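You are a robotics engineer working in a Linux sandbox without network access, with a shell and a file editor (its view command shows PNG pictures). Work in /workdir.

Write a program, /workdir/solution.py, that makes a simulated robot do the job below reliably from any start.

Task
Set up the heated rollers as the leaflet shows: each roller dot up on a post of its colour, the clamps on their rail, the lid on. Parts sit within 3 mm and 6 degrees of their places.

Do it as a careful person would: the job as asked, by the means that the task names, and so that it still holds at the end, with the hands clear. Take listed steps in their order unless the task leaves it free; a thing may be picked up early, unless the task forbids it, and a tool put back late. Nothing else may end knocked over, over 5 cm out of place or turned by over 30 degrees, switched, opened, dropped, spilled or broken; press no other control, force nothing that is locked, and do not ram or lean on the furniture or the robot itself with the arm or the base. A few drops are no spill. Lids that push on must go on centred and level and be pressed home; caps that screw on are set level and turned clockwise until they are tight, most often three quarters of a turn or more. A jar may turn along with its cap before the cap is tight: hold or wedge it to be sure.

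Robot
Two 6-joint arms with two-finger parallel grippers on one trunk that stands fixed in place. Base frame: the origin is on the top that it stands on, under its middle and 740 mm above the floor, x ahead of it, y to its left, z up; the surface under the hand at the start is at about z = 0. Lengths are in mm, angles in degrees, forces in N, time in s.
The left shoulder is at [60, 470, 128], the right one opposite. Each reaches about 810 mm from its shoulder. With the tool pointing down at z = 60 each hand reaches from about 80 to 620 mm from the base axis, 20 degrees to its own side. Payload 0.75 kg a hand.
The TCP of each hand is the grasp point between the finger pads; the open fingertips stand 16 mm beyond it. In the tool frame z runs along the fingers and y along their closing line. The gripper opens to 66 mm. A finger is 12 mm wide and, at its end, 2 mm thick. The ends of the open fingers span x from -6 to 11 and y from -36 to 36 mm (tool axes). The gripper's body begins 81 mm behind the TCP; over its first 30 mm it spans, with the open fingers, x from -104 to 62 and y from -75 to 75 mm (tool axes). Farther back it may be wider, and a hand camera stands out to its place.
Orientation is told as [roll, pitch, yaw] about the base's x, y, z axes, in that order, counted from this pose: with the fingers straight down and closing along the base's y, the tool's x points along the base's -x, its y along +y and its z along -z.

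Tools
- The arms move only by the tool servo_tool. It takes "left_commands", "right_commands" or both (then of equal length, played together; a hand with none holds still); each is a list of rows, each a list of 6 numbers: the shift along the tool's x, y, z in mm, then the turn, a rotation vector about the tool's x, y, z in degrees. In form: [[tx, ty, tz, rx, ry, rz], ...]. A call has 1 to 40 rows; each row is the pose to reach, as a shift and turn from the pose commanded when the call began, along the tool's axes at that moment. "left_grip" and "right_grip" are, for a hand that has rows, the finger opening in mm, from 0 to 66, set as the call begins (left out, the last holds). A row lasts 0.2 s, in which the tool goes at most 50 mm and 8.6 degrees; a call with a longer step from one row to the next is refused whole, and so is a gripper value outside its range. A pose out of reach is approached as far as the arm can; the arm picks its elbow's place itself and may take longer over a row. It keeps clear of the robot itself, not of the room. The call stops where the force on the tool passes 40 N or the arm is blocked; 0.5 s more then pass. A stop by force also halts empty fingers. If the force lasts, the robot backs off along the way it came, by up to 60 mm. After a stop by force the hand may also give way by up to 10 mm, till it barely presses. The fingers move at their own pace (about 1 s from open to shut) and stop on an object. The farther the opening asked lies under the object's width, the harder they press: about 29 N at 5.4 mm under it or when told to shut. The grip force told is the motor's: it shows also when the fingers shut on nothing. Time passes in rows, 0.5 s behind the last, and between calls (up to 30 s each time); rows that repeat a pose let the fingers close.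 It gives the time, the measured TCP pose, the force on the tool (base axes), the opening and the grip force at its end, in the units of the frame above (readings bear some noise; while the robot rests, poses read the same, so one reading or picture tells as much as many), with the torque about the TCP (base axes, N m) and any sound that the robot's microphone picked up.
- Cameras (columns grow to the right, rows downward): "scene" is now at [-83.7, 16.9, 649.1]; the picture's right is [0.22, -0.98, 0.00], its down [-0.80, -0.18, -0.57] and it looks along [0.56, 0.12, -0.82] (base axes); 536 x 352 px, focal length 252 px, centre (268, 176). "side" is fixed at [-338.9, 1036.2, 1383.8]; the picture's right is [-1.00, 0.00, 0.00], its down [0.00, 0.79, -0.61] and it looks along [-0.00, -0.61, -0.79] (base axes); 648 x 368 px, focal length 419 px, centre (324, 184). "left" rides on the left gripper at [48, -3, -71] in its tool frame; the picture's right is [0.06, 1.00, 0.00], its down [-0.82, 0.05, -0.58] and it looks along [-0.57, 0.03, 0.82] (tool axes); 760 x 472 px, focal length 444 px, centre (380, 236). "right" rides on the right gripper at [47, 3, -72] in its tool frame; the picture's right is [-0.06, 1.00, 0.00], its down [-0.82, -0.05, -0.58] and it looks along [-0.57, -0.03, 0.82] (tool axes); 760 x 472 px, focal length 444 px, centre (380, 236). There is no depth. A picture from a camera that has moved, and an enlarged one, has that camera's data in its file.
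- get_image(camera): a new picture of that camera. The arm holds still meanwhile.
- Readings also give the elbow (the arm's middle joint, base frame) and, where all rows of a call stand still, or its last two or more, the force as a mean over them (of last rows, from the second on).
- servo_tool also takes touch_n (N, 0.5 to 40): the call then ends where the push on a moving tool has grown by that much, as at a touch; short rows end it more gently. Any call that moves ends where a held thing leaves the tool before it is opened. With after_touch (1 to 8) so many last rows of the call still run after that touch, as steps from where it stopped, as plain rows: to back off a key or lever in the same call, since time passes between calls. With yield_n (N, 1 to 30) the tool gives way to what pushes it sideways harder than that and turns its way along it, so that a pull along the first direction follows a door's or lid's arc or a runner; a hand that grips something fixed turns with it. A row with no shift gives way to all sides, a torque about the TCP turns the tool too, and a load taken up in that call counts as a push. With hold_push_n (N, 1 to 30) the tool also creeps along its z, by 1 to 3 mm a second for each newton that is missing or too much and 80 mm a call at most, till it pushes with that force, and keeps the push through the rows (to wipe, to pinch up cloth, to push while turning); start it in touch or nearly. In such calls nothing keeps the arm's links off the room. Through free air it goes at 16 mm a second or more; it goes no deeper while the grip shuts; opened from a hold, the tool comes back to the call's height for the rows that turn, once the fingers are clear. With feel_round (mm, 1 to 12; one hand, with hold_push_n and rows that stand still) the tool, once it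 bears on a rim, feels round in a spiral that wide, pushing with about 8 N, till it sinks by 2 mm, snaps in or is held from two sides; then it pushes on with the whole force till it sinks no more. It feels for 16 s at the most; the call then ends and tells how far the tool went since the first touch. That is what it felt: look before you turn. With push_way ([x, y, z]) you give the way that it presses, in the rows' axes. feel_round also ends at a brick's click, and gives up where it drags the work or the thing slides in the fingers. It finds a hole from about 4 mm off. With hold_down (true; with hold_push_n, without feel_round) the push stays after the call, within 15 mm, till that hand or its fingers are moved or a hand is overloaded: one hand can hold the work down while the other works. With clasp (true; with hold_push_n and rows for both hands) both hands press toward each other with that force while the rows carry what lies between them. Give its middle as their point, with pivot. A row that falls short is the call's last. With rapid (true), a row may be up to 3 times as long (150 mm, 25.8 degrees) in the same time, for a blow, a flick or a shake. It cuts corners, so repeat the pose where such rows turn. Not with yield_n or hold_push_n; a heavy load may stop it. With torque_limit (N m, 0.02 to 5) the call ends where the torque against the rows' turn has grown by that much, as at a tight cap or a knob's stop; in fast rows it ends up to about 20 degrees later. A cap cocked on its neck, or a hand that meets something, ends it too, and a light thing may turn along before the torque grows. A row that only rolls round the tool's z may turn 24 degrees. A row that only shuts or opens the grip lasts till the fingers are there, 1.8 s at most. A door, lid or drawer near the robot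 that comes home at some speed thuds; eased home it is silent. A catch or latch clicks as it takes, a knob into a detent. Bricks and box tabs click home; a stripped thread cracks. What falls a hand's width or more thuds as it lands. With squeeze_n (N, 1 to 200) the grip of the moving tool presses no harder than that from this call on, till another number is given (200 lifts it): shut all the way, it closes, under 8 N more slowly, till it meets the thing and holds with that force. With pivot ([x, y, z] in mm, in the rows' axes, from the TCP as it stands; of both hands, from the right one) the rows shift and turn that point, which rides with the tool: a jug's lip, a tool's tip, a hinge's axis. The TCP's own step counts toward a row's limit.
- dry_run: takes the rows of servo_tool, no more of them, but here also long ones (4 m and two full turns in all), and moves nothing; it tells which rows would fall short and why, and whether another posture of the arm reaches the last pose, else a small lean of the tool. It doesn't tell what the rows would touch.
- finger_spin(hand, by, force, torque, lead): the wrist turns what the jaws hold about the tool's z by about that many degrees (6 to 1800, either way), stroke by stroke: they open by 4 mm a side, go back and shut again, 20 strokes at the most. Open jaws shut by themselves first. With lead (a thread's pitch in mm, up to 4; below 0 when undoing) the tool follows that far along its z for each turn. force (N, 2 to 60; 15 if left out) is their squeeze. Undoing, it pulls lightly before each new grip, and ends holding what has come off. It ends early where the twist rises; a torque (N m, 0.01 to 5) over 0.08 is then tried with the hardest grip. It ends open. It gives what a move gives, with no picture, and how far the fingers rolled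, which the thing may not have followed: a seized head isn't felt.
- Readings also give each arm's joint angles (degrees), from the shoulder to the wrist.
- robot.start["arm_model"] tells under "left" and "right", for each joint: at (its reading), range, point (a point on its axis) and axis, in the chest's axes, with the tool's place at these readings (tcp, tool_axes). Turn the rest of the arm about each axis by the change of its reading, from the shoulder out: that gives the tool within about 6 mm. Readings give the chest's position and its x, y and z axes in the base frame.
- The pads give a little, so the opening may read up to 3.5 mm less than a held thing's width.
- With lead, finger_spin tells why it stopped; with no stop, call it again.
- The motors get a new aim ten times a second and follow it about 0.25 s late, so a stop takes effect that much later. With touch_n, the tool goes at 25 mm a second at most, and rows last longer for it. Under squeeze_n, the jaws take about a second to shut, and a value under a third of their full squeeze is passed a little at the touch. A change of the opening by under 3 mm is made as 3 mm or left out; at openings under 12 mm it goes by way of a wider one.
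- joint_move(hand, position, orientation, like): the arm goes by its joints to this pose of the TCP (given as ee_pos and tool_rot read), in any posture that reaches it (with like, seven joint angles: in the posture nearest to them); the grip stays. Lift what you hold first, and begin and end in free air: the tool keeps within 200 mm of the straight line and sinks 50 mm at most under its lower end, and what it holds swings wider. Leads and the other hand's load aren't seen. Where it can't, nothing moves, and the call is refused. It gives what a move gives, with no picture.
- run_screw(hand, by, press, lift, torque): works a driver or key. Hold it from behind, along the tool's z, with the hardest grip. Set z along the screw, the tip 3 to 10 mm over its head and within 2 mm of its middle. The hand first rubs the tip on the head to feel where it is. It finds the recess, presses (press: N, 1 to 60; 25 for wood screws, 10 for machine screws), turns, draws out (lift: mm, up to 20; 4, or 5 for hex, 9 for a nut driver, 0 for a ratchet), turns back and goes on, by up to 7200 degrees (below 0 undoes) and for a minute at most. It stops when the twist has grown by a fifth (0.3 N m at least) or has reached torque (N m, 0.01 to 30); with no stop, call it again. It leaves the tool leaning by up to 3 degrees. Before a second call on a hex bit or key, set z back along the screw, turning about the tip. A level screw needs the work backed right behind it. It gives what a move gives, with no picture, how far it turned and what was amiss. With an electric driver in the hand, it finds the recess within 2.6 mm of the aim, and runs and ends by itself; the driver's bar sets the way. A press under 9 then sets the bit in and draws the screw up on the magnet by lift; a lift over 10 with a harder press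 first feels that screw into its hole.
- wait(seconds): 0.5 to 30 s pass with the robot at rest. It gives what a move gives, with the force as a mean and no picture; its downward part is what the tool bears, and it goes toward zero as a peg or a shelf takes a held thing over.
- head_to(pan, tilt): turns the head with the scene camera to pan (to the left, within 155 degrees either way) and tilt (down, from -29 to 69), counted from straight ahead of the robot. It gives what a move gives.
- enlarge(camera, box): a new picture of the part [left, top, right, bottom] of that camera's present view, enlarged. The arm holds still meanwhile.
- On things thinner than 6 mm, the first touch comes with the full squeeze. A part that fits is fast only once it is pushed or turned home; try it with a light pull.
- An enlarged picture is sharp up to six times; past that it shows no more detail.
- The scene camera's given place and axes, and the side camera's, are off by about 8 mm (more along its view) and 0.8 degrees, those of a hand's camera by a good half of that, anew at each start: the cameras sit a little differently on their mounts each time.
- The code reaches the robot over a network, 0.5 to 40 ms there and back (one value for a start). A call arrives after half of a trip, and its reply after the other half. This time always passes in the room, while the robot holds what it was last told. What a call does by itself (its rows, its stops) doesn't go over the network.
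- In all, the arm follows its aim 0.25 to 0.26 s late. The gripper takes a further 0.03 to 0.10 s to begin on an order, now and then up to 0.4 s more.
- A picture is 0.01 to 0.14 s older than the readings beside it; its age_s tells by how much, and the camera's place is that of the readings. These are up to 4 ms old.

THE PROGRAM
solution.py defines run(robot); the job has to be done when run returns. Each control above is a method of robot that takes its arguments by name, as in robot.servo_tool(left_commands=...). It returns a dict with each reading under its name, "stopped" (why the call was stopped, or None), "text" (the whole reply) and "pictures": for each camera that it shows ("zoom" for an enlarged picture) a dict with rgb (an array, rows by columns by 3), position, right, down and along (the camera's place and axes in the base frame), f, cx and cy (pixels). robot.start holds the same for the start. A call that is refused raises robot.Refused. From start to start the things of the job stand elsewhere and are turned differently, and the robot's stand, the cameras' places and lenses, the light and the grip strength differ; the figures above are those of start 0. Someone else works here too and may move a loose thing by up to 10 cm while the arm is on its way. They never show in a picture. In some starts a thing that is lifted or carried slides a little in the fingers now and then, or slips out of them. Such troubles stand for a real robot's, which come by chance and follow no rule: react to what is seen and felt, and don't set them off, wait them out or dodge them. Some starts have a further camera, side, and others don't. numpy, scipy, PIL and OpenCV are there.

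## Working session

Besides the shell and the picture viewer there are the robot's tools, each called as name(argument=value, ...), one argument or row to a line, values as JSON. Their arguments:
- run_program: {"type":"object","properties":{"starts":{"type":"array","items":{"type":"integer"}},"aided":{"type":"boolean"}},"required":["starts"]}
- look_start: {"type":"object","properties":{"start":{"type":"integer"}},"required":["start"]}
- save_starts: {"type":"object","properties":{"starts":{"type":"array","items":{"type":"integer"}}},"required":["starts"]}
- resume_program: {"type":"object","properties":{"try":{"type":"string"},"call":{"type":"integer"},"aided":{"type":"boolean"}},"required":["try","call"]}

Start 0 reads:
time_s: 0.0
left_ee_pos: [395.0, 470.9, 249.6]
left_tool_rot: [0.0, 1.3, -0.1]
left_force: [0.1, -0.2, -0.1]
left_torque: [-0.02, -0.03, -0.03]
left_gripper_width: 65.9
left_grasp_force: 0.0
left_joint angles: [-0.1, -3.7, 0.0, 90.3, 0.0, 94.7, -0.3]
left_elbow: [100.1, 470.0, 431.0]
right_ee_pos: [312.8, -407.1, 256.9]
right_tool_rot: [-0.4, 1.1, -0.1]
right_force: [0.4, 0.4, -0.3]
right_torque: [-0.03, -0.02, -0.04]
right_gripper_width: 65.9
right_grasp_force: 0.1
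right_joint angles: [14.0, -17.7, 0.0, 102.9, -0.1, 95.9, 14.1]
right_elbow: [26.9, -478.1, 431.8]
chest position: [0.0, -0.1, 127.9]
chest axes: [[1.0, 0.0, 0.0], [0.0, 1.0, 0.0], [0.0, 0.0, 1.0]]
head pan, tilt: [12.5, 54.9]
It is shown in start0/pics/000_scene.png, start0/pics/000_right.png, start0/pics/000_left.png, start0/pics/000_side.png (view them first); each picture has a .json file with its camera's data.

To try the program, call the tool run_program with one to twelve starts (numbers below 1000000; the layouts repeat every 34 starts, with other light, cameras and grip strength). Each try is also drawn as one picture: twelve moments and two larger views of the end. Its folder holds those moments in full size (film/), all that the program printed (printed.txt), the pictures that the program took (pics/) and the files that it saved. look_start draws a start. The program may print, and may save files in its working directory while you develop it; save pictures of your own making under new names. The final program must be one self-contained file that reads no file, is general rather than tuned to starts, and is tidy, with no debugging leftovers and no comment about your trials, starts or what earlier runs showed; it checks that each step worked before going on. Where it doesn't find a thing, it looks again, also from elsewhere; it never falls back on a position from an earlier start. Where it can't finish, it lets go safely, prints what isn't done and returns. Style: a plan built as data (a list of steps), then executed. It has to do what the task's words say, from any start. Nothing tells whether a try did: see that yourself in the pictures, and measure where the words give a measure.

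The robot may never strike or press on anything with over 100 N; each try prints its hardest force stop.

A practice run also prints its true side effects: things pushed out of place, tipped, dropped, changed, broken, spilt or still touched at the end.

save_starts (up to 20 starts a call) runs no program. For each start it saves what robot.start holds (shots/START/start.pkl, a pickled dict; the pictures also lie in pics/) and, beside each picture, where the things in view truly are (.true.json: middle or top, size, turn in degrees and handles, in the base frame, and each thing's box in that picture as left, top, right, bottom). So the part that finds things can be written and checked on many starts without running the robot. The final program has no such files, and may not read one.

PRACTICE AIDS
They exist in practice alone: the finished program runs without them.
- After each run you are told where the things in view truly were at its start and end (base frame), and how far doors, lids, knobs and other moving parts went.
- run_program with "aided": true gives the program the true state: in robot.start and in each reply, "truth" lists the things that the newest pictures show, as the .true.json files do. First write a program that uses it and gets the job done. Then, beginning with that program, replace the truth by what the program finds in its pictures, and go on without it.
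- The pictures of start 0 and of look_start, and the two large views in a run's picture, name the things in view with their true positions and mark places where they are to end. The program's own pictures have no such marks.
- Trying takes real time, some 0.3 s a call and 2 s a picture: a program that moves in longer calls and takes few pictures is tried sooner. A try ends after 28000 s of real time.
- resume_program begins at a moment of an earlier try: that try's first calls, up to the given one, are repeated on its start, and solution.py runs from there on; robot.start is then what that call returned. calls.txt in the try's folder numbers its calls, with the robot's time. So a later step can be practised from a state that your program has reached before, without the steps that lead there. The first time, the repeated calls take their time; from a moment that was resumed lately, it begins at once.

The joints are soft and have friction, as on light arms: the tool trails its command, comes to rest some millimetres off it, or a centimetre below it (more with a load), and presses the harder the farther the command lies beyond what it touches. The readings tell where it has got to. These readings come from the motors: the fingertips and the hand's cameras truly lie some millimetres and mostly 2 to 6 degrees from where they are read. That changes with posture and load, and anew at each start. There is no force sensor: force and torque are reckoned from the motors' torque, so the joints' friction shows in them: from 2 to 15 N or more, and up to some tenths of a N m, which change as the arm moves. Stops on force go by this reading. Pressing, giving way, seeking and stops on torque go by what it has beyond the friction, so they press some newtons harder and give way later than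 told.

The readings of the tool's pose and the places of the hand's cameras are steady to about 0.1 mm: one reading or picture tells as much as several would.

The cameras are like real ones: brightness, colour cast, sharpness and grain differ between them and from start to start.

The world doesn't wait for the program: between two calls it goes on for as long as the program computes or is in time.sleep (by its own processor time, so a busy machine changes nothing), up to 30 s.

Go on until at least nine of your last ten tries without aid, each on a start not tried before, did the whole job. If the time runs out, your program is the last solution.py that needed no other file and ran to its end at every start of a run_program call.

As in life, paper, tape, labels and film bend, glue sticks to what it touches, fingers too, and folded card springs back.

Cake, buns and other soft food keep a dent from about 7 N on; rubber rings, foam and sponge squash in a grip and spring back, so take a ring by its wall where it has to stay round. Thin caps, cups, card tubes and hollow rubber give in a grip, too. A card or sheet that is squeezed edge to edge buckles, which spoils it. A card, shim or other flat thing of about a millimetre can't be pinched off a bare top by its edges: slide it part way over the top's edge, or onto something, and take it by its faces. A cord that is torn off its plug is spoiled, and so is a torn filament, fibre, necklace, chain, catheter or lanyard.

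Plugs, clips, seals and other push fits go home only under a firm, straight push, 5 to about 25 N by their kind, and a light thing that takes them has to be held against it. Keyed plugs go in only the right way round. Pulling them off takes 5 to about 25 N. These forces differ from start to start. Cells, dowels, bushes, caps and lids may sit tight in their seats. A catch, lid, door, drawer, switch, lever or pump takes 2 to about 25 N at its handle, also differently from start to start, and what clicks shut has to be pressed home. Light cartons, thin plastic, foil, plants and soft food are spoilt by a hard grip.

```bash
cd /workdir; ls -laR . | head -50; for f in start0/pics/*.json; do echo $f; cat $f; echo; done; nproc; free -g; python3 -V
```

```text
.:
total 16
drwxr-xr-x  4 agent agent 4096 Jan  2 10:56 .
drwxr-xr-x 22 root  root  4096 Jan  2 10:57 ..
drwxr-xr-x  2 agent agent 4096 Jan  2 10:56 pics
drwxr-xr-x  3 agent agent 4096 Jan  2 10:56 start0

./pics:
total 8
drwxr-xr-x 2 agent agent 4096 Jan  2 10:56 .
drwxr-xr-x 4 agent agent 4096 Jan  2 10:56 ..

./start0:
total 12
drwxr-xr-x 3 agent agent 4096 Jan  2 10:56 .
drwxr-xr-x 4 agent agent 4096 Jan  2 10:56 ..
drwxr-xr-x 2 agent agent 4096 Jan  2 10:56 pics

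./start0/pics:
total 1536
drwxr-xr-x 2 agent agent   4096 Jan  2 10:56 .
drwxr-xr-x 3 agent agent   4096 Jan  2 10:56 ..
-rw-r--r-- 1 agent agent    195 Jan  1  1970 000_left.json
-rw-r--r-- 1 agent agent 454080 Jan  1  1970 000_left.png
-rw-r--r-- 1 agent agent    197 Jan  1  1970 000_right.json
-rw-r--r-- 1 agent agent 461705 Jan  1  1970 000_right.png
-rw-r--r-- 1 agent agent    193 Jan  1  1970 000_scene.json
-rw-r--r-- 1 agent agent 290255 Jan  1  1970 000_scene.png
-rw-r--r-- 1 agent agent    193 Jan  1  1970 000_side.json
-rw-r--r-- 1 agent agent 337224 Jan  1  1970 000_side.png
start0/pics/000_left.json
{"position": [348.8, 468.5, 322.0], "right": [-0.0565, 0.9984, 0.0008], "down": [0.8288, 0.0464, 0.5577], "along": [0.5567, 0.0323, -0.8301], "f": 443.7, "cx": 380.0, "cy": 236.0, "age_s": 0.015}
start0/pics/000_right.json
{"position": [266.2, -403.4, 330.1], "right": [0.0632, 0.998, -0.0076], "down": [0.8269, -0.0481, 0.5603], "along": [0.5588, -0.0417, -0.8283], "f": 443.7, "cx": 380.0, "cy": 236.0, "age_s": 0.035}
start0/pics/000_scene.json
{"position": [-83.7, 16.9, 649.1], "right": [0.2169, -0.9762, 0.0], "down": [-0.7987, -0.1775, -0.575], "along": [0.5613, 0.1247, -0.8182], "f": 252.5, "cx": 268.0, "cy": 176.0, "age_s": 0.035}
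start0/pics/000_side.json
{"position": [-338.9, 1036.2, 1383.8], "right": [-1.0, 0.0003, 0.0], "down": [0.0002, 0.7947, -0.607], "along": [-0.0002, -0.607, -0.7947], "f": 419.4, "cx": 324.0, "cy": 184.0, "age_s": 0.101}
2
               total        used        free      shared  buff/cache   available
Mem:               3           0           3           0           0           3
Swap:              0           0           0
Python 3.13.15
```

View /workdir/start0/pics/000_scene.png

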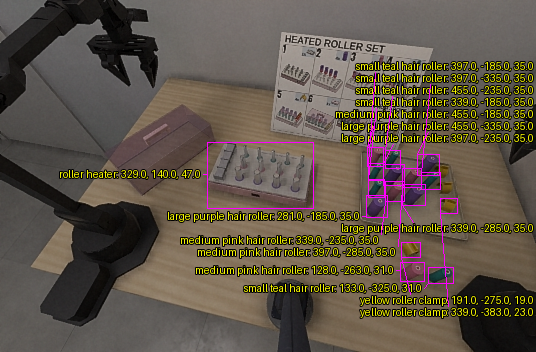

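View /workdir/start0/pics/000_right.png

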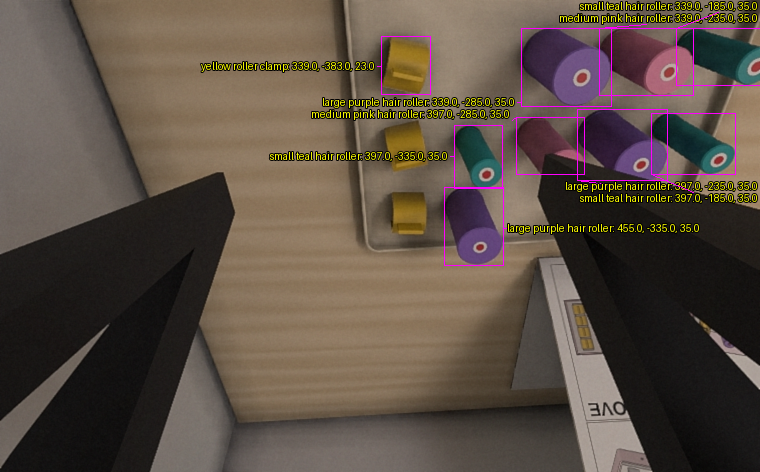

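View /workdir/start0/pics/000_left.png

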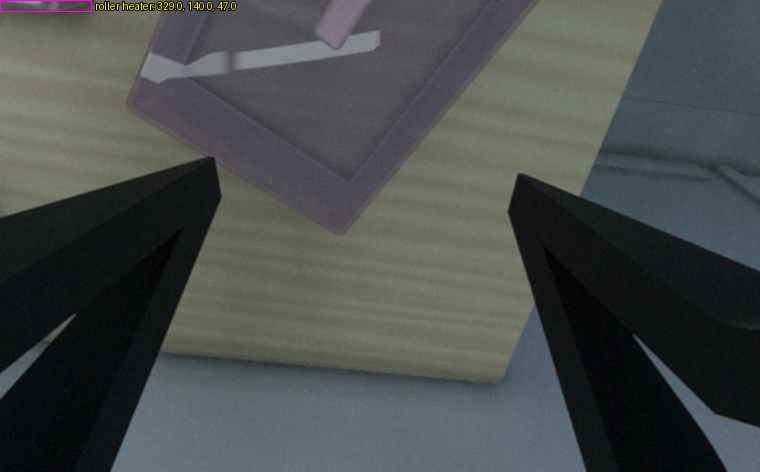

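View /workdir/start0/pics/000_side.png

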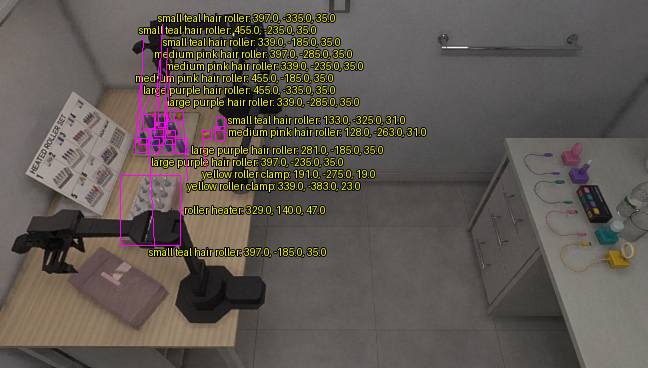

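save_starts(
  starts=[0,1,2,3,4,5,6,7,8,9,10,11,12,13,14,15,16,17,18,19],
)

```text
shots/0: start.pkl, pics/000_scene.true.json, pics/000_right.true.json, pics/000_left.true.json, pics/000_side.true.json
shots/1: start.pkl, pics/000_scene.true.json, pics/000_right.true.json, pics/000_left.true.json, pics/000_side.true.json
shots/2: start.pkl, pics/000_scene.true.json, pics/000_right.true.json, pics/000_left.true.json, pics/000_side.true.json
shots/3: start.pkl, pics/000_scene.true.json, pics/000_right.true.json, pics/000_left.true.json, pics/000_side.true.json
shots/4: start.pkl, pics/000_scene.true.json, pics/000_right.true.json, pics/000_left.true.json, pics/000_side.true.json
shots/5: start.pkl, pics/000_scene.true.json, pics/000_right.true.json, pics/000_left.true.json, pics/000_side.true.json
shots/6: start.pkl, pics/000_scene.true.json, pics/000_right.true.json, pics/000_left.true.json, pics/000_side.true.json
shots/7: start.pkl, pics/000_scene.true.json, pics/000_right.true.json, pics/000_left.true.json, pics/000_side.true.json
shots/8: start.pkl, pics/000_scene.true.json, pics/000_right.true.json, pics/000_left.true.json, pics/000_side.true.json
shots/9: start.pkl, pics/000_scene.true.json, pics/000_right.true.json, pics/000_left.true.json, pics/000_side.true.json
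shots/10: start.pkl, pics/000_scene.true.json, pics/000_right.true.json, pics/000_left.true.json, pics/000_side.true.json
shots/11: start.pkl, pics/000_scene.true.json, pics/000_right.true.json, pics/000_left.true.json, pics/000_side.true.json
shots/12: start.pkl, pics/000_scene.true.json, pics/000_right.true.json, pics/000_left.true.json, pics/000_side.true.json
shots/13: start.pkl, pics/000_scene.true.json, pics/000_right.true.json, pics/000_left.true.json, pics/000_side.true.json
shots/14: start.pkl, pics/000_scene.true.json, pics/000_right.true.json, pics/000_left.true.json, pics/000_side.true.json
shots/15: start.pkl, pics/000_scene.true.json, pics/000_right.true.json, pics/000_left.true.json, pics/000_side.true.json
shots/16: start.pkl, pics/000_scene.true.json, pics/000_right.true.json, pics/000_left.true.json, pics/000_side.true.json
shots/17: start.pkl, pics/000_scene.true.json, pics/000_right.true.json, pics/000_left.true.json, pics/000_side.true.json
shots/18: start.pkl, pics/000_scene.true.json, pics/000_right.true.json, pics/000_left.true.json, pics/000_side.true.json
shots/19: start.pkl, pics/000_scene.true.json, pics/000_right.true.json, pics/000_left.true.json, pics/000_side.true.json
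```

```bash
cd /workdir; cat > solution.py <<'EOF'
def run(robot):
    s = robot.start
    for k, v in s.items():
        if k != 'pictures':
            print(k, ':', v)
    r = robot.enlarge(camera='scene', box=[265, 25, 440, 150])
    print(r['text'])
    r = robot.enlarge(camera='scene', box=[275, 50, 360, 100])
    r = robot.enlarge(camera='scene', box=[345, 55, 435, 110])
    r = robot.enlarge(camera='scene', box=[270, 88, 350, 140])
    r = robot.enlarge(camera='scene', box=[340, 95, 425, 150])
    r = robot.enlarge(camera='scene', box=[200, 135, 320, 215])
    r = robot.enlarge(camera='scene', box=[350, 135, 480, 295])
    r = robot.enlarge(camera='scene', box=[95, 95, 225, 205])
    print({k: v for k, v in r.items() if k != 'pictures'})
    print({k: v for k, v in r['pictures']['zoom'].items() if k != 'rgb'})
EOF
```

```text
(no output)
```

run_program(
  starts=[0],
  aided=true,
)

```text
start 0: the program ran to its end; ended at 0 s after 8 calls; force stops 0; side effects: none; picture: runs/002_start0/film.png
truly, at the start (base frame, mm): roller heater middle [329.0, 140.0, 47.0], turned 89.0 degrees; large purple hair roller middle [281.0, -185.0, 35.0], turned 90.0 degrees; large purple hair roller middle [397.0, -235.0, 35.0], turned 90.0 degrees; large purple hair roller middle [339.0, -285.0, 35.0], turned 90.0 degrees; large purple hair roller middle [455.0, -335.0, 35.0], turned 90.0 degrees; medium pink hair roller middle [455.0, -185.0, 35.0], turned 90.0 degrees; medium pink hair roller middle [339.0, -235.0, 35.0], turned 90.0 degrees; medium pink hair roller middle [397.0, -285.0, 35.0], turned 90.0 degrees; medium pink hair roller middle [128.0, -263.0, 31.0], turned 52.0 degrees; small teal hair roller middle [339.0, -185.0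, 35.0], turned 90.0 degrees; small teal hair roller middle [455.0, -235.0, 35.0], turned 90.0 degrees; small teal hair roller middle [133.0, -325.0, 31.0], turned -175.0 degrees; small teal hair roller middle [397.0, -335.0, 35.0], turned 90.0 degrees; small teal hair roller middle [397.0, -185.0, 35.0], turned 90.0 degrees; yellow roller clamp middle [191.0, -275.0, 19.0], turned -62.0 degrees; yellow roller clamp middle [339.0, -383.0, 23.0], turned -15.0 degrees
truly, at the end (base frame, mm): roller heater middle [329.0, 140.0, 47.0], turned 89.0 degrees; large purple hair roller middle [281.0, -185.0, 35.0], turned 90.0 degrees; large purple hair roller middle [397.0, -235.0, 35.0], turned 90.0 degrees; large purple hair roller middle [339.0, -285.0, 35.0], turned 90.0 degrees; large purple hair roller middle [455.0, -335.0, 35.0], turned 90.0 degrees; medium pink hair roller middle [455.0, -185.0, 35.0], turned 90.0 degrees; medium pink hair roller middle [339.0, -235.0, 35.0], turned 90.0 degrees; medium pink hair roller middle [397.0, -285.0, 35.0], turned 90.0 degrees; medium pink hair roller middle [128.0, -263.0, 31.0], turned 52.0 degrees; small teal hair roller middle [339.0, -185.0, 35.0], turned 90.0 degrees; small teal hair roller middle [455.0, -235.0, 35.0], turned 90.0 degrees; small teal hair roller middle [133.0, -325.0, 31.0], turned -175.0 degrees; small teal hair roller middle [397.0, -335.0, 35.0], turned 90.0 degrees; small teal hair roller middle [397.0, -185.0, 35.0], turned 90.0 degrees; yellow roller clamp middle [191.0, -275.0, 19.0], turned -62.0 degrees; yellow roller clamp middle [339.0, -383.0, 23.0], turned -15.0 degrees
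tilt': 0, 'foot_top_z': [0.0, 94.0]}, {'name': 'large purple hair roller', 'centre': [281.0, -185.0, 35.0], 'size': [33.0, 33.0, 62.0], 'yaw': 90.0, 'tilt': 0, 'foot_top_z': [4.0, 66.0]}, {'name': 'large purple hair roller', 'centre': [397.0, -235.0, 35.0], 'size': [33.0, 33.0, 62.0], 'yaw': 90.0, 'tilt': 0, 'foot_top_z': [4.0, 66.0]}, {'name': 'large purple hair roller', 'centre': [339.0, -285.0, 35.0], 'size': [33.0, 33.0, 62.0], 'yaw': 90.0, 'tilt': 0, 'foot_top_z': [4.0, 66.0]}, {'name': 'large purple hair roller', 'centre': [455.0, -335.0, 35.0], 'size': [33.0, 33.0, 62.0], 'yaw': 90.0, 'tilt': 0, 'foot_top_z': [4.0, 66.0]}, {'name': 'medium pink hair roller', 'centre': [455.0, -185.0, 35.0], 'size': [27.0, 27.0, 62.0], 'yaw': 90.0, 'tilt': 0, 'foot_top_z': [4.0, 66.0]}, {'name': 'medium pink hair roller', 'centre': [339.0, -235.0, 35.0], 'size': [27.0, 27.0, 62.0], 'yaw': 90.0, 'tilt': 0, 'foot_top_z': [4.0, 66.0]}, {'name': 'medium pink hair roller', 'centre': [397.0, -285.0, 35.0], 'size': [27.0, 27.0, 62.0], 'yaw': 90.0, 'tilt': 0, 'foot_top_z': [4.0, 66.0]}, {'name': 'medium pink hair roller', 'centre': [128.0, -263.0, 31.0], 'size': [27.0, 27.0, 62.0], 'yaw': 52.0, 'tilt': 0, 'foot_top_z': [0.0, 62.0]}, {'name': 'small teal hair roller', 'centre': [339.0, -185.0, 35.0], 'size': [21.0, 21.0, 62.0], 'yaw': 90.0, 'tilt': 0, 'foot_top_z': [4.0, 66.0]}, {'name': 'small teal hair roller', 'centre': [455.0, -235.0, 35.0], 'size': [21.0, 21.0, 62.0], 'yaw': 90.0, 'tilt': 0, 'foot_top_z': [4.0, 66.0]}, {'name': 'small teal hair roller', 'centre': [133.0, -325.0, 31.0], 'size': [21.0, 21.0, 62.0], 'yaw': -175.0, 'tilt': 0, 'foot_top_z': [0.0, 62.0]}, {'name': 'small teal hair roller', 'centre': [397.0, -335.0, 35.0], 'size': [21.0, 21.0, 62.0], 'yaw': 90.0, 'tilt': 0, 'foot_top_z':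 [4.0, 66.0]}, {'name': 'small teal hair roller', 'centre': [397.0, -185.0, 35.0], 'size': [21.0, 21.0, 62.0], 'yaw': 90.0, 'tilt': 0, 'foot_top_z': [4.0, 66.0]}, {'name': 'yellow roller clamp', 'centre': [191.0, -275.0, 19.0], 'size': [30.0, 26.0, 38.0], 'yaw': -62.0, 'tilt': 0, 'foot_top_z': [0.0, 38.0]}, {'name': 'yellow roller clamp', 'centre': [339.0, -383.0, 23.0], 'size': [30.0, 26.0, 38.0], 'yaw': -15.0, 'tilt': 0, 'foot_top_z': [4.0, 42.0]}]}
{'position': array([-83.7,  16.9, 649.1]), 'right': array([ 0.2169, -0.9762,  0.    ]), 'down': array([-0.7987, -0.1775, -0.575 ]), 'along': array([ 0.5613,  0.1247, -0.8182]), 'f': 807.9, 'cx': 613.6, 'cy': 259.2, 'age_s': 0.021}
```

```bash
cd /workdir; ls -R runs | head -60; cat runs/002_start0/printed.txt | cut -c1-2500 | head -60; cat shots/0/pics/000_scene.true.json | head -c 2500
```

```text
runs:
002_start0

runs/002_start0:
calls.txt
film
film.png
pics
printed.txt
solution.py

runs/002_start0/film:
00_0s.png
01_0s.png
02_0s.png
03_0s.png
04_0s.png
05_0s.png
06_0s.png
07_0s.png
08_0s.png
09_0s.png
10_0s.png
11_0s.png

runs/002_start0/pics:
000_left.json
000_left.png
000_right.json
000_right.png
000_scene.json
000_scene.png
000_side.json
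000_side.png
001_zoom.json
001_zoom.png
002_zoom.json
002_zoom.png
003_zoom.json
003_zoom.png
004_zoom.json
004_zoom.png
005_zoom.json
005_zoom.png
006_zoom.json
006_zoom.png
007_zoom.json
007_zoom.png
008_zoom.json
008_zoom.png
stopped : None
text : time_s: 0.0
left_ee_pos: [395.0, 470.9, 249.6]
left_tool_rot: [0.0, 1.3, -0.1]
left_force: [0.1, -0.2, -0.1]
left_torque: [-0.02, -0.03, -0.03]
left_gripper_width: 65.9
left_grasp_force: 0.0
left_joint angles: [-0.1, -3.7, 0.0, 90.3, 0.0, 94.7, -0.3]
left_elbow: [100.1, 470.0, 431.0]
right_ee_pos: [312.8, -407.1, 256.9]
right_tool_rot: [-0.4, 1.1, -0.1]
right_force: [0.4, 0.4, -0.3]
right_torque: [-0.03, -0.02, -0.04]
right_gripper_width: 65.9
right_grasp_force: 0.1
right_joint angles: [14.0, -17.7, 0.0, 102.9, -0.1, 95.9, 14.1]
right_elbow: [26.9, -478.1, 431.8]
chest position: [0.0, -0.1, 127.9]
chest axes: [[1.0, 0.0, 0.0], [0.0, 1.0, 0.0], [0.0, 0.0, 1.0]]
head pan, tilt: [12.5, 54.9]
time_s : 0.0
left_ee_pos : [395.0, 470.9, 249.6]
left_tool_rot : [0.0, 1.3, -0.1]
left_force : [0.1, -0.2, -0.1]
left_torque : [-0.02, -0.03, -0.03]
left_gripper_width : 65.9
left_grasp_force : 0.0
left_joint angles : [-0.1, -3.7, 0.0, 90.3, 0.0, 94.7, -0.3]
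left_elbow : [100.1, 470.0, 431.0]
right_ee_pos : [312.8, -407.1, 256.9]
right_tool_rot : [-0.4, 1.1, -0.1]
right_force : [0.4, 0.4, -0.3]
right_torque : [-0.03, -0.02, -0.04]
right_gripper_width : 65.9
right_grasp_force : 0.1
right_joint angles : [14.0, -17.7, 0.0, 102.9, -0.1, 95.9, 14.1]
right_elbow : [26.9, -478.1, 431.8]
chest position : [0.0, -0.1, 127.9]
chest axes : [[1.0, 0.0, 0.0], [0.0, 1.0, 0.0], [0.0, 0.0, 1.0]]
head pan, tilt : [12.5, 54.9]
truth : [{'name': 'roller heater', 'centre': [329.0, 140.0, 47.0], 'size': [286.0, 148.0, 94.0], 'yaw': 89.0, 'tilt': 0, 'foot_top_z': [0.0, 94.0]}, {'name': 'large purple hair roller', 'centre': [281.0, -185.0, 35.0], 'size': [33.0, 33.0, 62.0], 'yaw': 90.0, 'tilt': 0, 'foot_top_z': [4.0, 66.0]}, {'name': 'large purple hair roller', 'centre': [397.0, -235.0, 35.0], 'size': [33.0, 33.0, 62.0], 'yaw': 90.0, 'tilt': 0, 'foot_top_z': [4.0, 66.0]}, {'name': 'large purple hair roller', 'centre': [339.0, -285.0, 35.0], 'size': [33.0, 33.0, 62.0], 'yaw': 90.0, 'tilt': 0, 'foot_top_z': [4.0, 66.0]}, {'name': 'large purple hair roller', 'centre': [455.0, -335.0, 35.0], 'size': [33.0, 33.0, 62.0], 'yaw': 90.0, 'tilt': 0, 'foot_top_z': [4.0, 66.0]}, {'name': 'medium pink hair roller', 'centre': [455.0, -185.0, 35.0], 'size': [27.0, 27.0, 62.0], 'yaw': 90.0, 'tilt': 0, 'foot_top_z': [4.0, 66.0]}, {'name': 'medium pink hair roller', 'centre': [339.0, -235.0, 35.0], 'size': [27.0, 27.0, 62.0], 'yaw': 90.0, 'tilt': 0, 'foot_top_z': [4.0, 66.0]}, {'name': 'medium pink hair roller', 'centre': [397.0, -285.0, 35.0], 'size': [27.0, 27.0, 62.0], 'yaw': 90.0, 'tilt': 0, 'foot_top_z': [4.0, 66.0]}, {'name': 'medium pink hair roller', 'centre': [128.0, -263.0, 31.0], 'size': [27.0, 27.0, 62.0], 'yaw': 52.0, 'tilt': 0, 'foot_top_z': [0.0, 62.0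]}, {'name': 'small teal hair roller', 'centre': [339.0, -185.0, 35.0], 'size': [21.0, 21.0, 62.0], 'yaw': 90.0, 'tilt': 0, 'foot_top_z': [4.0, 66.0]}, {'name': 'small teal hair roller', 'centre': [455.0, -235.0, 35.0], 'size': [21.0, 21.0, 62.0], 'yaw': 90.0, 'tilt': 0, 'foot_top_z': [4.0, 66.0]}, {'name': 'small teal hair roller', 'centre': [133.0, -325.0, 31.0], 'size': [21.0, 21.0, 62.0], 'yaw': -175.0, 'tilt': 0, 'foot_top_z': [0.0, 62.0]}, {'name': 'small teal hair roller', 'centre': [397.0, -335.0, 35.0], 'size': [21.0, 21.0, 62.0], 'yaw': 90.0, 'tilt': 0, 'foot_top_z': [4.0, 66.0]}, {'name': 'small teal hair roller', 'centre': [397.0, -185.0, 35.0], 'size': [21.0, 21.0, 62.0], 'yaw': 90.0, 'tilt': 0, 'foot_top_z': [4.0, 66.0]}, {'name': 'yellow roller clamp', 'centre': [191.0, -275.0, 19.0], 'size': [30.0, 26.0, 38.0], 'yaw': -62.0, 'tilt': 0, 'foot_top_z': [0.0, 38.0]}, {'name': 'yellow roller clamp', 'centre': [339.0, -383.0, 23.0], 'size': [30.0, 26.0, 38.0], 'yaw': -15.0, 'tilt': 0, 'foot_top_z': [4.0, 42.0]}]
arm_model : {'left': {'at': [-0.15, -3.72, 0.0, 90.28, 0.03, 94.74, -0.26], 'range': [[-175.0, 175.0], [-104.0, 70.0], [0.0, 0.0], [2.0, 178.0], [-175.0, 175.0], [-105.0, 126.0], [-175.0, 175.0]], 'point': [[60.0, 470.0, -48.0], [60.0, 470.0, 0.0], [60.0, 470.0, 0.0], [100.0, 470.1, 303.3], [299.6, 470.6, 315.3], [399.4, 470.9, 321.3], [397.1, 470.8, 216.5]], 'axis': [[0.0, 0.0, -1.0], [-0.0026, 1.0, 0.0], [0.0, 0.0, 0.0], [-0.0026, 1.0, 0.0], [-0.9982, -0.0026, -0.06], [-0.0026, 1.0, -0.0005], [0.0228, 0.0006, 0.9997]], 'slides': [False, False, False, False, False, False, False], 'tcp': [395.0, 470.8, 121.6], 'tool_axes': [[-0.9998, 0.0013, 0.022], [0.0012, 1.0, -0.0006], [-0.022, -0.0006, -0.9998]]}, 'right': {'at': [14.05, -17.66, 0.0, 102.92, -0.12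, 95.93, 14.07], 'range': [[-175.0, 175.0], [-104.0, 70.0], [0.0, 0.0], [2.0, 178.0], [-175.0, 175.0], [-105.0, 126.0], [-175.0, 175.0]], 'point': [[60.0, -470.0, -48.0], [60.0, -470.0, 0.0], [60.0, -470.0, 0.0], [26.8, -478.3, 304.0], [220.1, -429.9, 320.5], [316.8, -405.7, 328.7], [314.7, -406.5, 224.0]], 'axis': [[0.0, 0.0, 1.0], [-0.2427, 0.9701, 0.0], [0.0, 0.0, 0.0], [-0.2427, 0.9701, 0.0], [0.9668, 0.2419, 0.0826], [-0.2426, 0.9701, -0.0021], [-0.0197, -0.007, -0.9998]], 'slides': [False, False, False, False, False, False, False], 'tcp': [312.9, -407.2, 129.0], 'tool_axes': [[-0.9998, 0.0014, 0.0188], [0.0013, 1.0, -0.0071], [-0.0189, -0.007, -0.9998]]}}
2.82 times; it has an f, cx and cy of its own
{'stopped': None, 'text': '3.20 times; it has an f, cx and cy of its own', '3.20 times; it has an f, cx and cy of its own': '', 'truth': [{'name': 'roller heater', 'centre': [329.0, 140.0, 47.0], 'size': [286.0, 148.0, 94.0], 'yaw': 89.0, 'tilt': 0, 'foot_top_z': [0.0, 94.0]}, {'name': 'large purple hair roller', 'centre': [281.0, -185.0, 35.0], 'size': [33.0, 33.0, 62.0], 'yaw': 90.0, 'tilt': 0, 'foot_top_z': [4.0, 66.0]}, {'name': 'large purple hair roller', 'centre': [397.0, -235.0, 35.0], 'size': [33.0, 33.0, 62.0], 'yaw': 90.0, 'tilt': 0, 'foot_top_z': [4.0, 66.0]}, {'name': 'large purple hair roller', 'centre': [339.0, -285.0, 35.0], 'size': [33.0, 33.0, 62.0], 'yaw': 90.0, 'tilt': 0, 'foot_top_z': [4.0, 66.0]}, {'name': 'large purple hair roller', 'centre': [455.0, -335.0, 35.0], 'size': [33.0, 33.0, 62.0], 'yaw': 90.0, 'tilt': 0, 'foot_top_z': [4.0, 66.0]}, {'name': 'medium pink hair roller', 'centre': [455.0, -185.0, 35.0], 'size': [27.0, 27.0, 62.0], 'yaw': 90.0, 'tilt': 0, 'foot_top_z': [4.0, 66.0]}, {'name': 'medium pink hair roller', 'centre': [339.0, -235.0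, 35.0], 'size': [27.0, 27.0, 62.0], 'yaw': 90.0, 'tilt': 0, 'foot_top_z': [4.0, 66.0]}, {'name': 'medium pink hair roller', 'centre': [397.0, -285.0, 35.0], 'size': [27.0, 27.0, 62.0], 'yaw': 90.0, 'tilt': 0, 'foot_top_z': [4.0, 66.0]}, {'name': 'medium pink hair roller', 'centre': [128.0, -263.0, 31.0], 'size': [27.0, 27.0, 62.0], 'yaw': 52.0, 'tilt': 0, 'foot_top_z': [0.0, 62.0]}, {'name': 'small teal hair roller', 'centre': [339.0, -185.0, 35.0], 'size': [21.0, 21.0, 62.0], 'yaw': 90.0, 'tilt': 0, 'foot_top_z': [4.0, 66.0]}, {'name': 'small teal hair roller', 'centre': [455.0, -235.0, 35.0], 'size': [21.0, 21.0, 62.0], 'yaw': 90.0, 'tilt': 0, 'foot_top_z': [4.0, 66.0]}, {'name': 'small teal hair roller', 'centre': [133.0, -325.0, 31.0], 'size': [21.0, 21.0, 62.0], 'yaw': -175.0, 'tilt': 0, 'foot_top_z': [0.0, 62.0]}, {'name': 'small teal hair roller', 'centre': [397.0, -335.0, 35.0], 'size': [21.0, 21.0, 62.0], 'yaw': 90.0, 'tilt': 0, 'foot_top_z': [4.0, 66.0]}, {'name': 'small teal hair roller', 'centre': [397.0, -185.0, 35.0], 'size': [21.0, 21.0, 62.0], 'yaw': 90.0, 'tilt': 0, 'foot_top_z': [4.0, 66.0]}, {'name': 'yellow roller clamp', 'centre': [191.0, -275.0, 19.0], 'size': [30.0, 26.0, 38.0], 'yaw': -62.0, 'tilt': 0, 'foot_top_z': [0.0, 38.0]}, {'name': 'yellow roller clamp', 'centre': [339.0, -383.0, 23.0], 'size': [30.0, 26.0, 38.0], 'yaw': -15.0, 'tilt': 0, 'foot_top_z': [4.0, 
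{'position': array([-83.7,  16.9, 649.1]), 'right': array([ 0.2169, -0.9762,  0.    ]), 'down': array([-0.7987, -0.1775, -0.575 ]), 'along': array([ 0.5613,  0.1247, -0.8182]), 'f': 807.9, 'cx': 613.6, 'cy': 259.2, 'age_s': 0.021}
{"time_s": 0.0, "things": [{"name": "roller heater", "centre": [329.0, 140.0, 47.0], "size": [286.0, 148.0, 94.0], "yaw": 89.0, "tilt": 0, "foot_top_z": [0.0, 94.0], "box": [207, 142, 313, 208]}, {"name": "large purple hair roller", "centre": [281.0, -185.0, 35.0], "size": [33.0, 33.0, 62.0], "yaw": 90.0, "tilt": 0, "foot_top_z": [4.0, 66.0], "box": [366, 195, 387, 217]}, {"name": "large purple hair roller", "centre": [397.0, -235.0, 35.0], "size": [33.0, 33.0, 62.0], "yaw": 90.0, "tilt": 0, "foot_top_z": [4.0, 66.0], "box": [383, 164, 404, 185]}, {"name": "large purple hair roller", "centre": [339.0, -285.0, 35.0], "size": [33.0, 33.0, 62.0], "yaw": 90.0, "tilt": 0, "foot_top_z": [4.0, 66.0], "box": [402, 184, 425, 205]}, {"name": "large purple hair roller", "centre": [455.0, -335.0, 35.0], "size": [33.0, 33.0, 62.0], "yaw": 90.0, "tilt": 0, "foot_top_z": [4.0, 66.0], "box": [417, 154, 439, 175]}, {"name": "medium pink hair roller", "centre": [455.0, -185.0, 35.0], "size": [27.0, 27.0, 62.0], "yaw": 90.0, "tilt": 0, "foot_top_z": [4.0, 66.0], "box": [367, 147, 383, 166]}, {"name": "medium pink hair roller", "centre": [339.0, -235.0, 35.0], "size": [27.0, 27.0, 62.0], "yaw": 90.0, "tilt": 0, "foot_top_z": [4.0, 66.0], "box": [385, 181, 404, 201]}, {"name": "medium pink hair roller", "centre": [397.0, -285.0, 35.0], "size": [27.0, 27.0, 62.0], "yaw": 90.0, "tilt": 0, "foot_top_z": [4.0, 66.0], "box": [402, 168, 421, 187]}, {"name": "medium pink hair roller", "centre": [128.0, -263.0, 31.0], "size": [27.0, 27.0, 62.0], "yaw": 52.0, "tilt": 0, "foot_top_z":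 [0.0, 62.0], "box": [400, 262, 424, 281]}, {"name": "small teal hair roller", "centre": [339.0, -185.0, 35.0], "size": [21.0, 21.0, 62.0], "yaw": 90.0, "tilt": 0, "foot_top_z": [4.0, 66.0], "box": [368, 179, 384, 197]}, {"name": "small teal hair roller", "centre": [455.0, -235.0, 35.0], "size": [21.0, 21.0, 62.0], "yaw": 90.0, "tilt": 0, "foot_top_z": [4.0, 66.0], "box": [385, 150, 400, 168]}, {"name": "small teal hair roller", "centre": [133.0, -325.0, 31.0], "size": [21.0, 21.0, 62.0], "yaw": -175.0, "tilt": 0, "foot_top_z": [0.0, 62.0], "box": [428, 267, 453, 283]}, {"name": "small teal hair roller", "centre": [397.0, -335.0, 35.0], "size": [21.0, 21.0, 62.0], "yaw": 90.0, "tilt": 0, "foot_top_z": [4.0, 66.0], "box": [421, 172, 440, 189]}, {"name": "small teal hair roller", "centre": [397.0, -185.0, 35.0], "size": [21.0, 21.0, 62.0], "yaw": 90.0, "tilt": 0, "foot_top_z": [4.0, 66.0], "box": [368, 163, 3
```

View /workdir/runs/002_start0/pics/001_zoom.png

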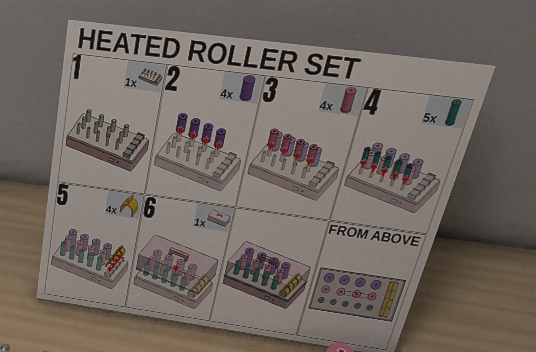

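View /workdir/runs/002_start0/pics/006_zoom.png

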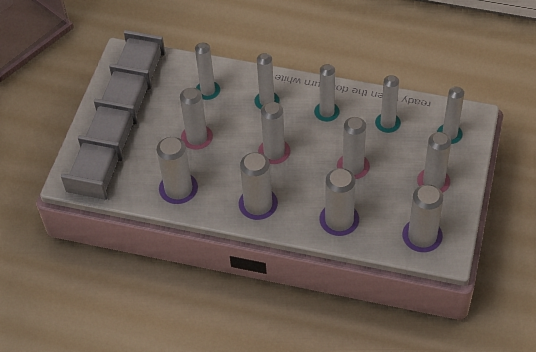

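View /workdir/runs/002_start0/pics/007_zoom.png

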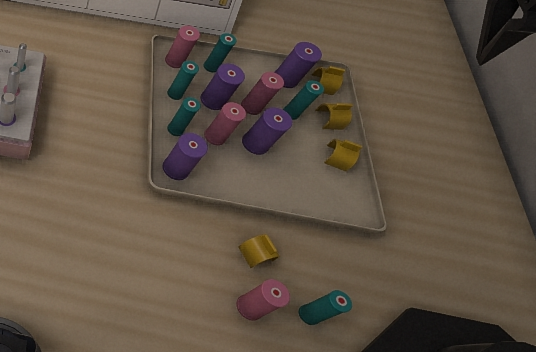

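View /workdir/runs/002_start0/pics/008_zoom.png

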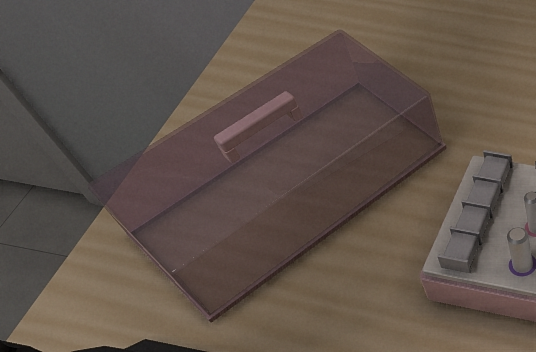

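View /workdir/runs/002_start0/film.png

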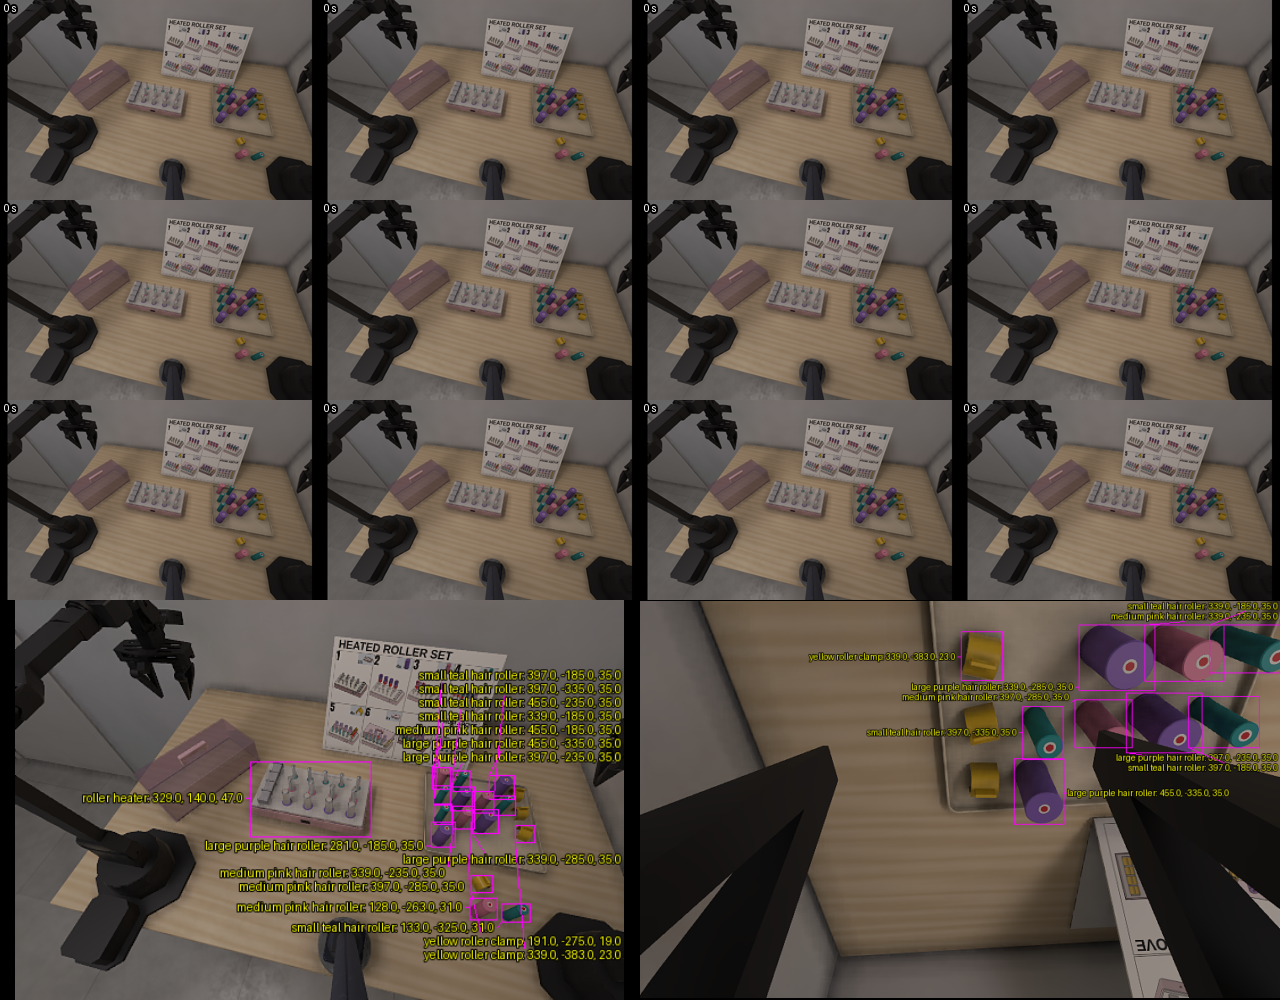

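```bash
cd /workdir; mkdir -p dev; cat > dev/mont.py <<'EOF'
import pickle, sys, numpy as np
from PIL import Image, ImageDraw
def mont(starts, out):
    ims=[]
    for s in starts:
        d=pickle.load(open(f'shots/{s}/start.pkl','rb'))
        im=Image.fromarray(d['pictures']['scene']['rgb'])
        ImageDraw.Draw(im).text((5,5),str(s),fill=(255,255,0))
        ims.append(im)
    W,H=max(i.size[0] for i in ims),max(i.size[1] for i in ims)
    M=Image.new('RGB',(W*3,H*((len(ims)+2)//3)))
    for i,im in enumerate(ims): M.paste(im,(W*(i%3),H*(i//3)))
    M.save(out)
mont(range(0,9),'dev/m0.png'); mont(range(9,20),'dev/m1.png')
import json
for s in range(20):
    d=pickle.load(open(f'shots/{s}/start.pkl','rb'))
    t=json.load(open(f'shots/{s}/pics/000_scene.true.json'))['things']
    p=d['pictures']
    print(s, {k:(v['rgb'].shape[:2],v['f']) for k,v in p.items()}, p['scene']['position'], d['head pan, tilt'], d['left_ee_pos'], d['right_ee_pos'], d['left_tool_rot'], d['right_tool_rot'], d['chest position'], d['arm_model']['left']['point'][0])
    print('    ', [(x['name'][:10],x['centre'],x['size'],x['yaw']) for x in t if 'hair' not in x['name'] and 'clamp' not in x['name']], len(t))
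EOF
python3 dev/mont.py
```

```text
0 {'scene': ((352, 536), 252.5), 'right': ((472, 760), 443.7), 'left': ((472, 760), 443.7), 'side': ((368, 648), 419.4)} [-83.7  16.9 649.1] [12.5, 54.9] [395.0, 470.9, 249.6] [312.8, -407.1, 256.9] [0.0, 1.3, -0.1] [-0.4, 1.1, -0.1] [0.0, -0.1, 127.9] [60.0, 470.0, -48.0]
     [('roller hea', [329.0, 140.0, 47.0], [286.0, 148.0, 94.0], 89.0)] 16
1 {'scene': ((352, 536), 237.0), 'right': ((472, 760), 443.7), 'left': ((472, 760), 443.7), 'side': ((368, 648), 371.7)} [-88.5  11.5 643. ] [9.2, 59.6] [395.9, 471.4, 278.4] [351.5, -368.2, 285.5] [0.0, 1.1, 0.0] [-0.4, 1.0, 0.2] [-0.1, 0.0, 128.1] [60.0, 470.0, -48.0]
     [('roller hea', [285.0, 93.0, 47.0], [286.0, 148.0, 94.0], -21.0)] 16
2 {'scene': ((352, 536), 254.3), 'right': ((472, 760), 443.7), 'left': ((472, 760), 443.7), 'side': ((368, 648), 493.7)} [-83.    7.1 648.2] [5.3, 55.6] [396.1, 470.4, 298.1] [292.5, -338.1, 305.6] [0.1, 1.2, -0.2] [-0.6, 0.9, 0.1] [0.0, 0.0, 127.9] [60.0, 470.0, -48.0]
     [('roller hea', [328.0, 108.0, 47.0], [286.0, 148.0, 94.0], -81.0)] 16
3 {'scene': ((352, 536), 235.7), 'right': ((472, 760), 443.7), 'left': ((472, 760), 443.7), 'side': ((368, 648), 406.8)} [-74.4  -6.8 659.1] [-4.6, 47.9] [394.2, 471.6, 202.2] [335.7, -371.6, 323.8] [0.0, 1.1, 0.0] [-0.5, 0.9, -0.1] [0.0, -0.2, 128.0] [60.0, 470.0, -48.0]
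     [('roller hea', [339.0, -35.0, 47.0], [286.0, 148.0, 94.0], -3.0)] 16
4 {'scene': ((352, 536), 207.1), 'right': ((472, 760), 443.7), 'left': ((472, 760), 443.7), 'side': ((368, 648), 371.8)} [-77.4   5.6 654.8] [3.9, 50.9] [394.0, 471.9, 202.1] [394.8, -468.6, 201.8] [0.2, 1.1, -0.1] [-0.1, 1.1, 0.0] [0.1, 0.1, 128.0] [60.0, 470.0, -48.0]
     [('roller hea', [294.0, 134.0, 47.0], [286.0, 148.0, 94.0], 19.0)] 16
5 {'scene': ((352, 536), 212.3), 'right': ((472, 760), 443.7), 'left': ((472, 760), 443.7), 'side': ((368, 648), 398.9)} [-85.2   7.4 645.8] [5.6, 57.4] [288.3, 5.4, 230.3] [323.2, -330.7, 322.7] [1.3, 0.6, -0.4] [-0.5, 1.0, 0.2] [0.0, 0.1, 127.9] [60.0, 470.0, -48.0]
     [('roller hea', [308.0, 109.0, 47.0], [286.0, 148.0, 94.0], 19.0)] 16
6 {'scene': ((352, 536), 209.9), 'right': ((472, 760), 443.7), 'left': ((472, 760), 443.7), 'side': ((368, 648), 398.1)} [-95.9  10.5 636.4] [9.3, 65.1] [394.1, 468.7, 201.9] [246.9, -338.3, 345.3] [0.1, 1.1, -0.1] [-0.5, 0.9, 0.1] [-0.1, 0.1, 127.8] [60.0, 470.0, -48.0]
     [('roller hea', [318.0, -9.0, 47.0], [286.0, 148.0, 94.0], 175.0)] 16
7 {'scene': ((352, 536), 267.3), 'right': ((472, 760), 443.7), 'left': ((472, 760), 443.7), 'side': ((368, 648), 398.1)} [-84.1  14.  647.9] [10.5, 55.8] [395.2, 472.0, 250.0] [341.6, -479.6, 256.8] [0.0, 1.0, 0.1] [-0.1, 1.0, -0.1] [0.0, 0.0, 128.1] [60.0, 470.0, -48.0]
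     [('roller hea', [354.0, 116.0, 47.0], [286.0, 148.0, 94.0], 36.0)] 16
8 {'scene': ((352, 536), 234.7), 'right': ((472, 760), 443.7), 'left': ((472, 760), 443.7), 'side': ((368, 648), 389.0)} [-88.3  12.5 643.3] [9.9, 59.3] [394.1, 468.4, 201.5] [393.9, -468.2, 201.3] [0.1, 1.3, 0.0] [-0.1, 1.3, 0.1] [-0.0, -0.0, 128.0] [60.0, 470.0, -48.0]
     [('roller hea', [288.0, 38.0, 47.0], [286.0, 148.0, 94.0], -147.0)] 16
9 {'scene': ((352, 536), 214.7), 'right': ((472, 760), 443.7), 'left': ((472, 760), 443.7), 'side': ((368, 648), 505.5)} [-91.6   1.3 639.2] [1.1, 62.6] [394.2, 468.9, 201.9] [373.3, -470.8, 318.1] [0.1, 1.1, 0.0] [-0.1, 1.1, -0.2] [-0.0, 0.0, 128.0] [60.0, 470.0, -48.0]
     [('roller hea', [300.0, 41.0, 47.0], [286.0, 148.0, 94.0], 87.0)] 16
10 {'scene': ((352, 536), 210.2), 'right': ((472, 760), 443.7), 'left': ((472, 760), 443.7), 'side': ((368, 648), 386.4)} [-74.7   7.4 658.8] [4.9, 48.2] [393.9, 472.0, 201.2] [260.9, -327.9, 349.0] [0.0, 1.2, 0.0] [-0.7, 0.9, 0.2] [-0.0, -0.0, 128.1] [60.0, 470.0, -48.0]
     [('roller hea', [318.0, 55.0, 47.0], [286.0, 148.0, 94.0], 30.0)] 16
11 {'scene': ((352, 536), 250.0), 'right': ((472, 760), 443.7), 'left': ((472, 760), 443.7), 'side': ((368, 648), 380.8)} [-90.1   7.  640.9] [5.8, 61.3] [394.1, 468.5, 201.6] [259.6, -328.8, 357.2] [0.1, 1.2, -0.2] [-0.6, 0.7, -0.5] [-0.1, 0.0, 128.0] [60.0, 470.0, -48.0]
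     [('roller hea', [283.0, 36.0, 47.0], [286.0, 148.0, 94.0], -175.0)] 16
12 {'scene': ((352, 536), 262.9), 'right': ((472, 760), 443.7), 'left': ((472, 760), 443.7), 'side': ((368, 648), 384.5)} [-83.8  11.9 648. ] [8.9, 55.8] [394.1, 468.3, 201.4] [273.5, -397.3, 344.2] [0.1, 1.2, 0.0] [-0.4, 0.8, 0.0] [0.1, -0.1, 128.0] [60.0, 470.0, -48.0]
     [('roller hea', [298.0, 71.0, 47.0], [286.0, 148.0, 94.0], -19.0)] 16
13 {'scene': ((352, 536), 225.1), 'right': ((472, 760), 443.7), 'left': ((472, 760), 443.7), 'side': ((368, 648), 361.1)} [-8.340e+01 -5.000e-01  6.472e+02] [-0.4, 56.3] [396.1, 470.1, 304.9] [289.8, -302.3, 310.6] [0.1, 1.2, 0.2] [-0.7, 0.9, 0.2] [-0.0, -0.1, 128.0] [60.0, 470.0, -48.0]
     [('roller hea', [346.0, -47.0, 47.0], [286.0, 148.0, 94.0], 180.0)] 16
14 {'scene': ((352, 536), 243.6), 'right': ((472, 760), 443.7), 'left': ((472, 760), 443.7), 'side': ((368, 648), 398.8)} [-80.5   8.1 651.2] [5.8, 53.4] [394.2, 468.2, 201.6] [276.3, -315.2, 343.0] [0.1, 1.2, -0.1] [-0.7, 0.8, 0.1] [0.1, 0.0, 128.0] [60.0, 470.0, -48.0]
     [('roller hea', [271.0, -9.0, 47.0], [286.0, 148.0, 94.0], 8.0)] 16
15 {'scene': ((352, 536), 251.0), 'right': ((472, 760), 443.7), 'left': ((472, 760), 443.7), 'side': ((368, 648), 396.2)} [-93.3  13.  638.9] [11.1, 63.0] [396.3, 469.1, 284.9] [288.0, -363.7, 291.1] [0.1, 1.1, -0.4] [-0.5, 0.9, 0.0] [0.0, -0.1, 128.0] [60.0, 470.0, -48.0]
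     [('roller hea', [317.0, 50.0, 47.0], [286.0, 148.0, 94.0], 98.0)] 16
16 {'scene': ((352, 536), 242.2), 'right': ((472, 760), 443.7), 'left': ((472, 760), 443.7), 'side': ((368, 648), 382.5)} [-75.8   9.  654.3] [6.1, 50.3] [393.3, 470.8, 201.2] [244.7, -380.9, 327.4] [0.0, 1.3, -0.1] [-0.4, 0.8, -0.2] [0.1, 0.1, 128.0] [60.0, 470.0, -48.0]
     [('roller hea', [321.0, 47.0, 47.0], [286.0, 148.0, 94.0], 51.0)] 16
17 {'scene': ((352, 536), 217.6), 'right': ((472, 760), 443.7), 'left': ((472, 760), 443.7), 'side': ((368, 648), 387.9)} [-88.2  21.  645.4] [16.4, 57.7] [393.9, 470.5, 201.5] [323.4, -422.8, 329.8] [0.1, 1.2, 0.2] [-0.2, 1.0, 0.0] [-0.1, -0.0, 128.0] [60.0, 470.0, -48.0]
     [('roller hea', [343.0, 30.0, 47.0], [286.0, 148.0, 94.0], -88.0)] 16
18 {'scene': ((352, 536), 217.1), 'right': ((472, 760), 443.7), 'left': ((472, 760), 443.7), 'side': ((368, 648), 366.3)} [-96.1   9.6 636.1] [8.6, 65.4] [396.2, 469.8, 296.1] [328.9, -496.3, 301.8] [0.1, 1.1, 0.1] [0.2, 1.0, 0.0] [-0.1, -0.1, 128.1] [60.0, 470.0, -48.0]
     [('roller hea', [218.0, 79.0, 47.0], [286.0, 148.0, 94.0], 136.0)] 16
19 {'scene': ((352, 536), 261.8), 'right': ((472, 760), 443.7), 'left': ((472, 760), 443.7), 'side': ((368, 648), 374.7)} [-77.8   6.2 654.4] [4.3, 51.2] [394.0, 468.4, 201.8] [285.1, -306.9, 324.9] [0.1, 1.2, 0.0] [-0.7, 0.9, 0.1] [-0.0, 0.1, 128.0] [60.0, 470.0, -48.0]
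     [('roller hea', [319.0, 23.0, 47.0], [286.0, 148.0, 94.0], 28.0)] 16
```

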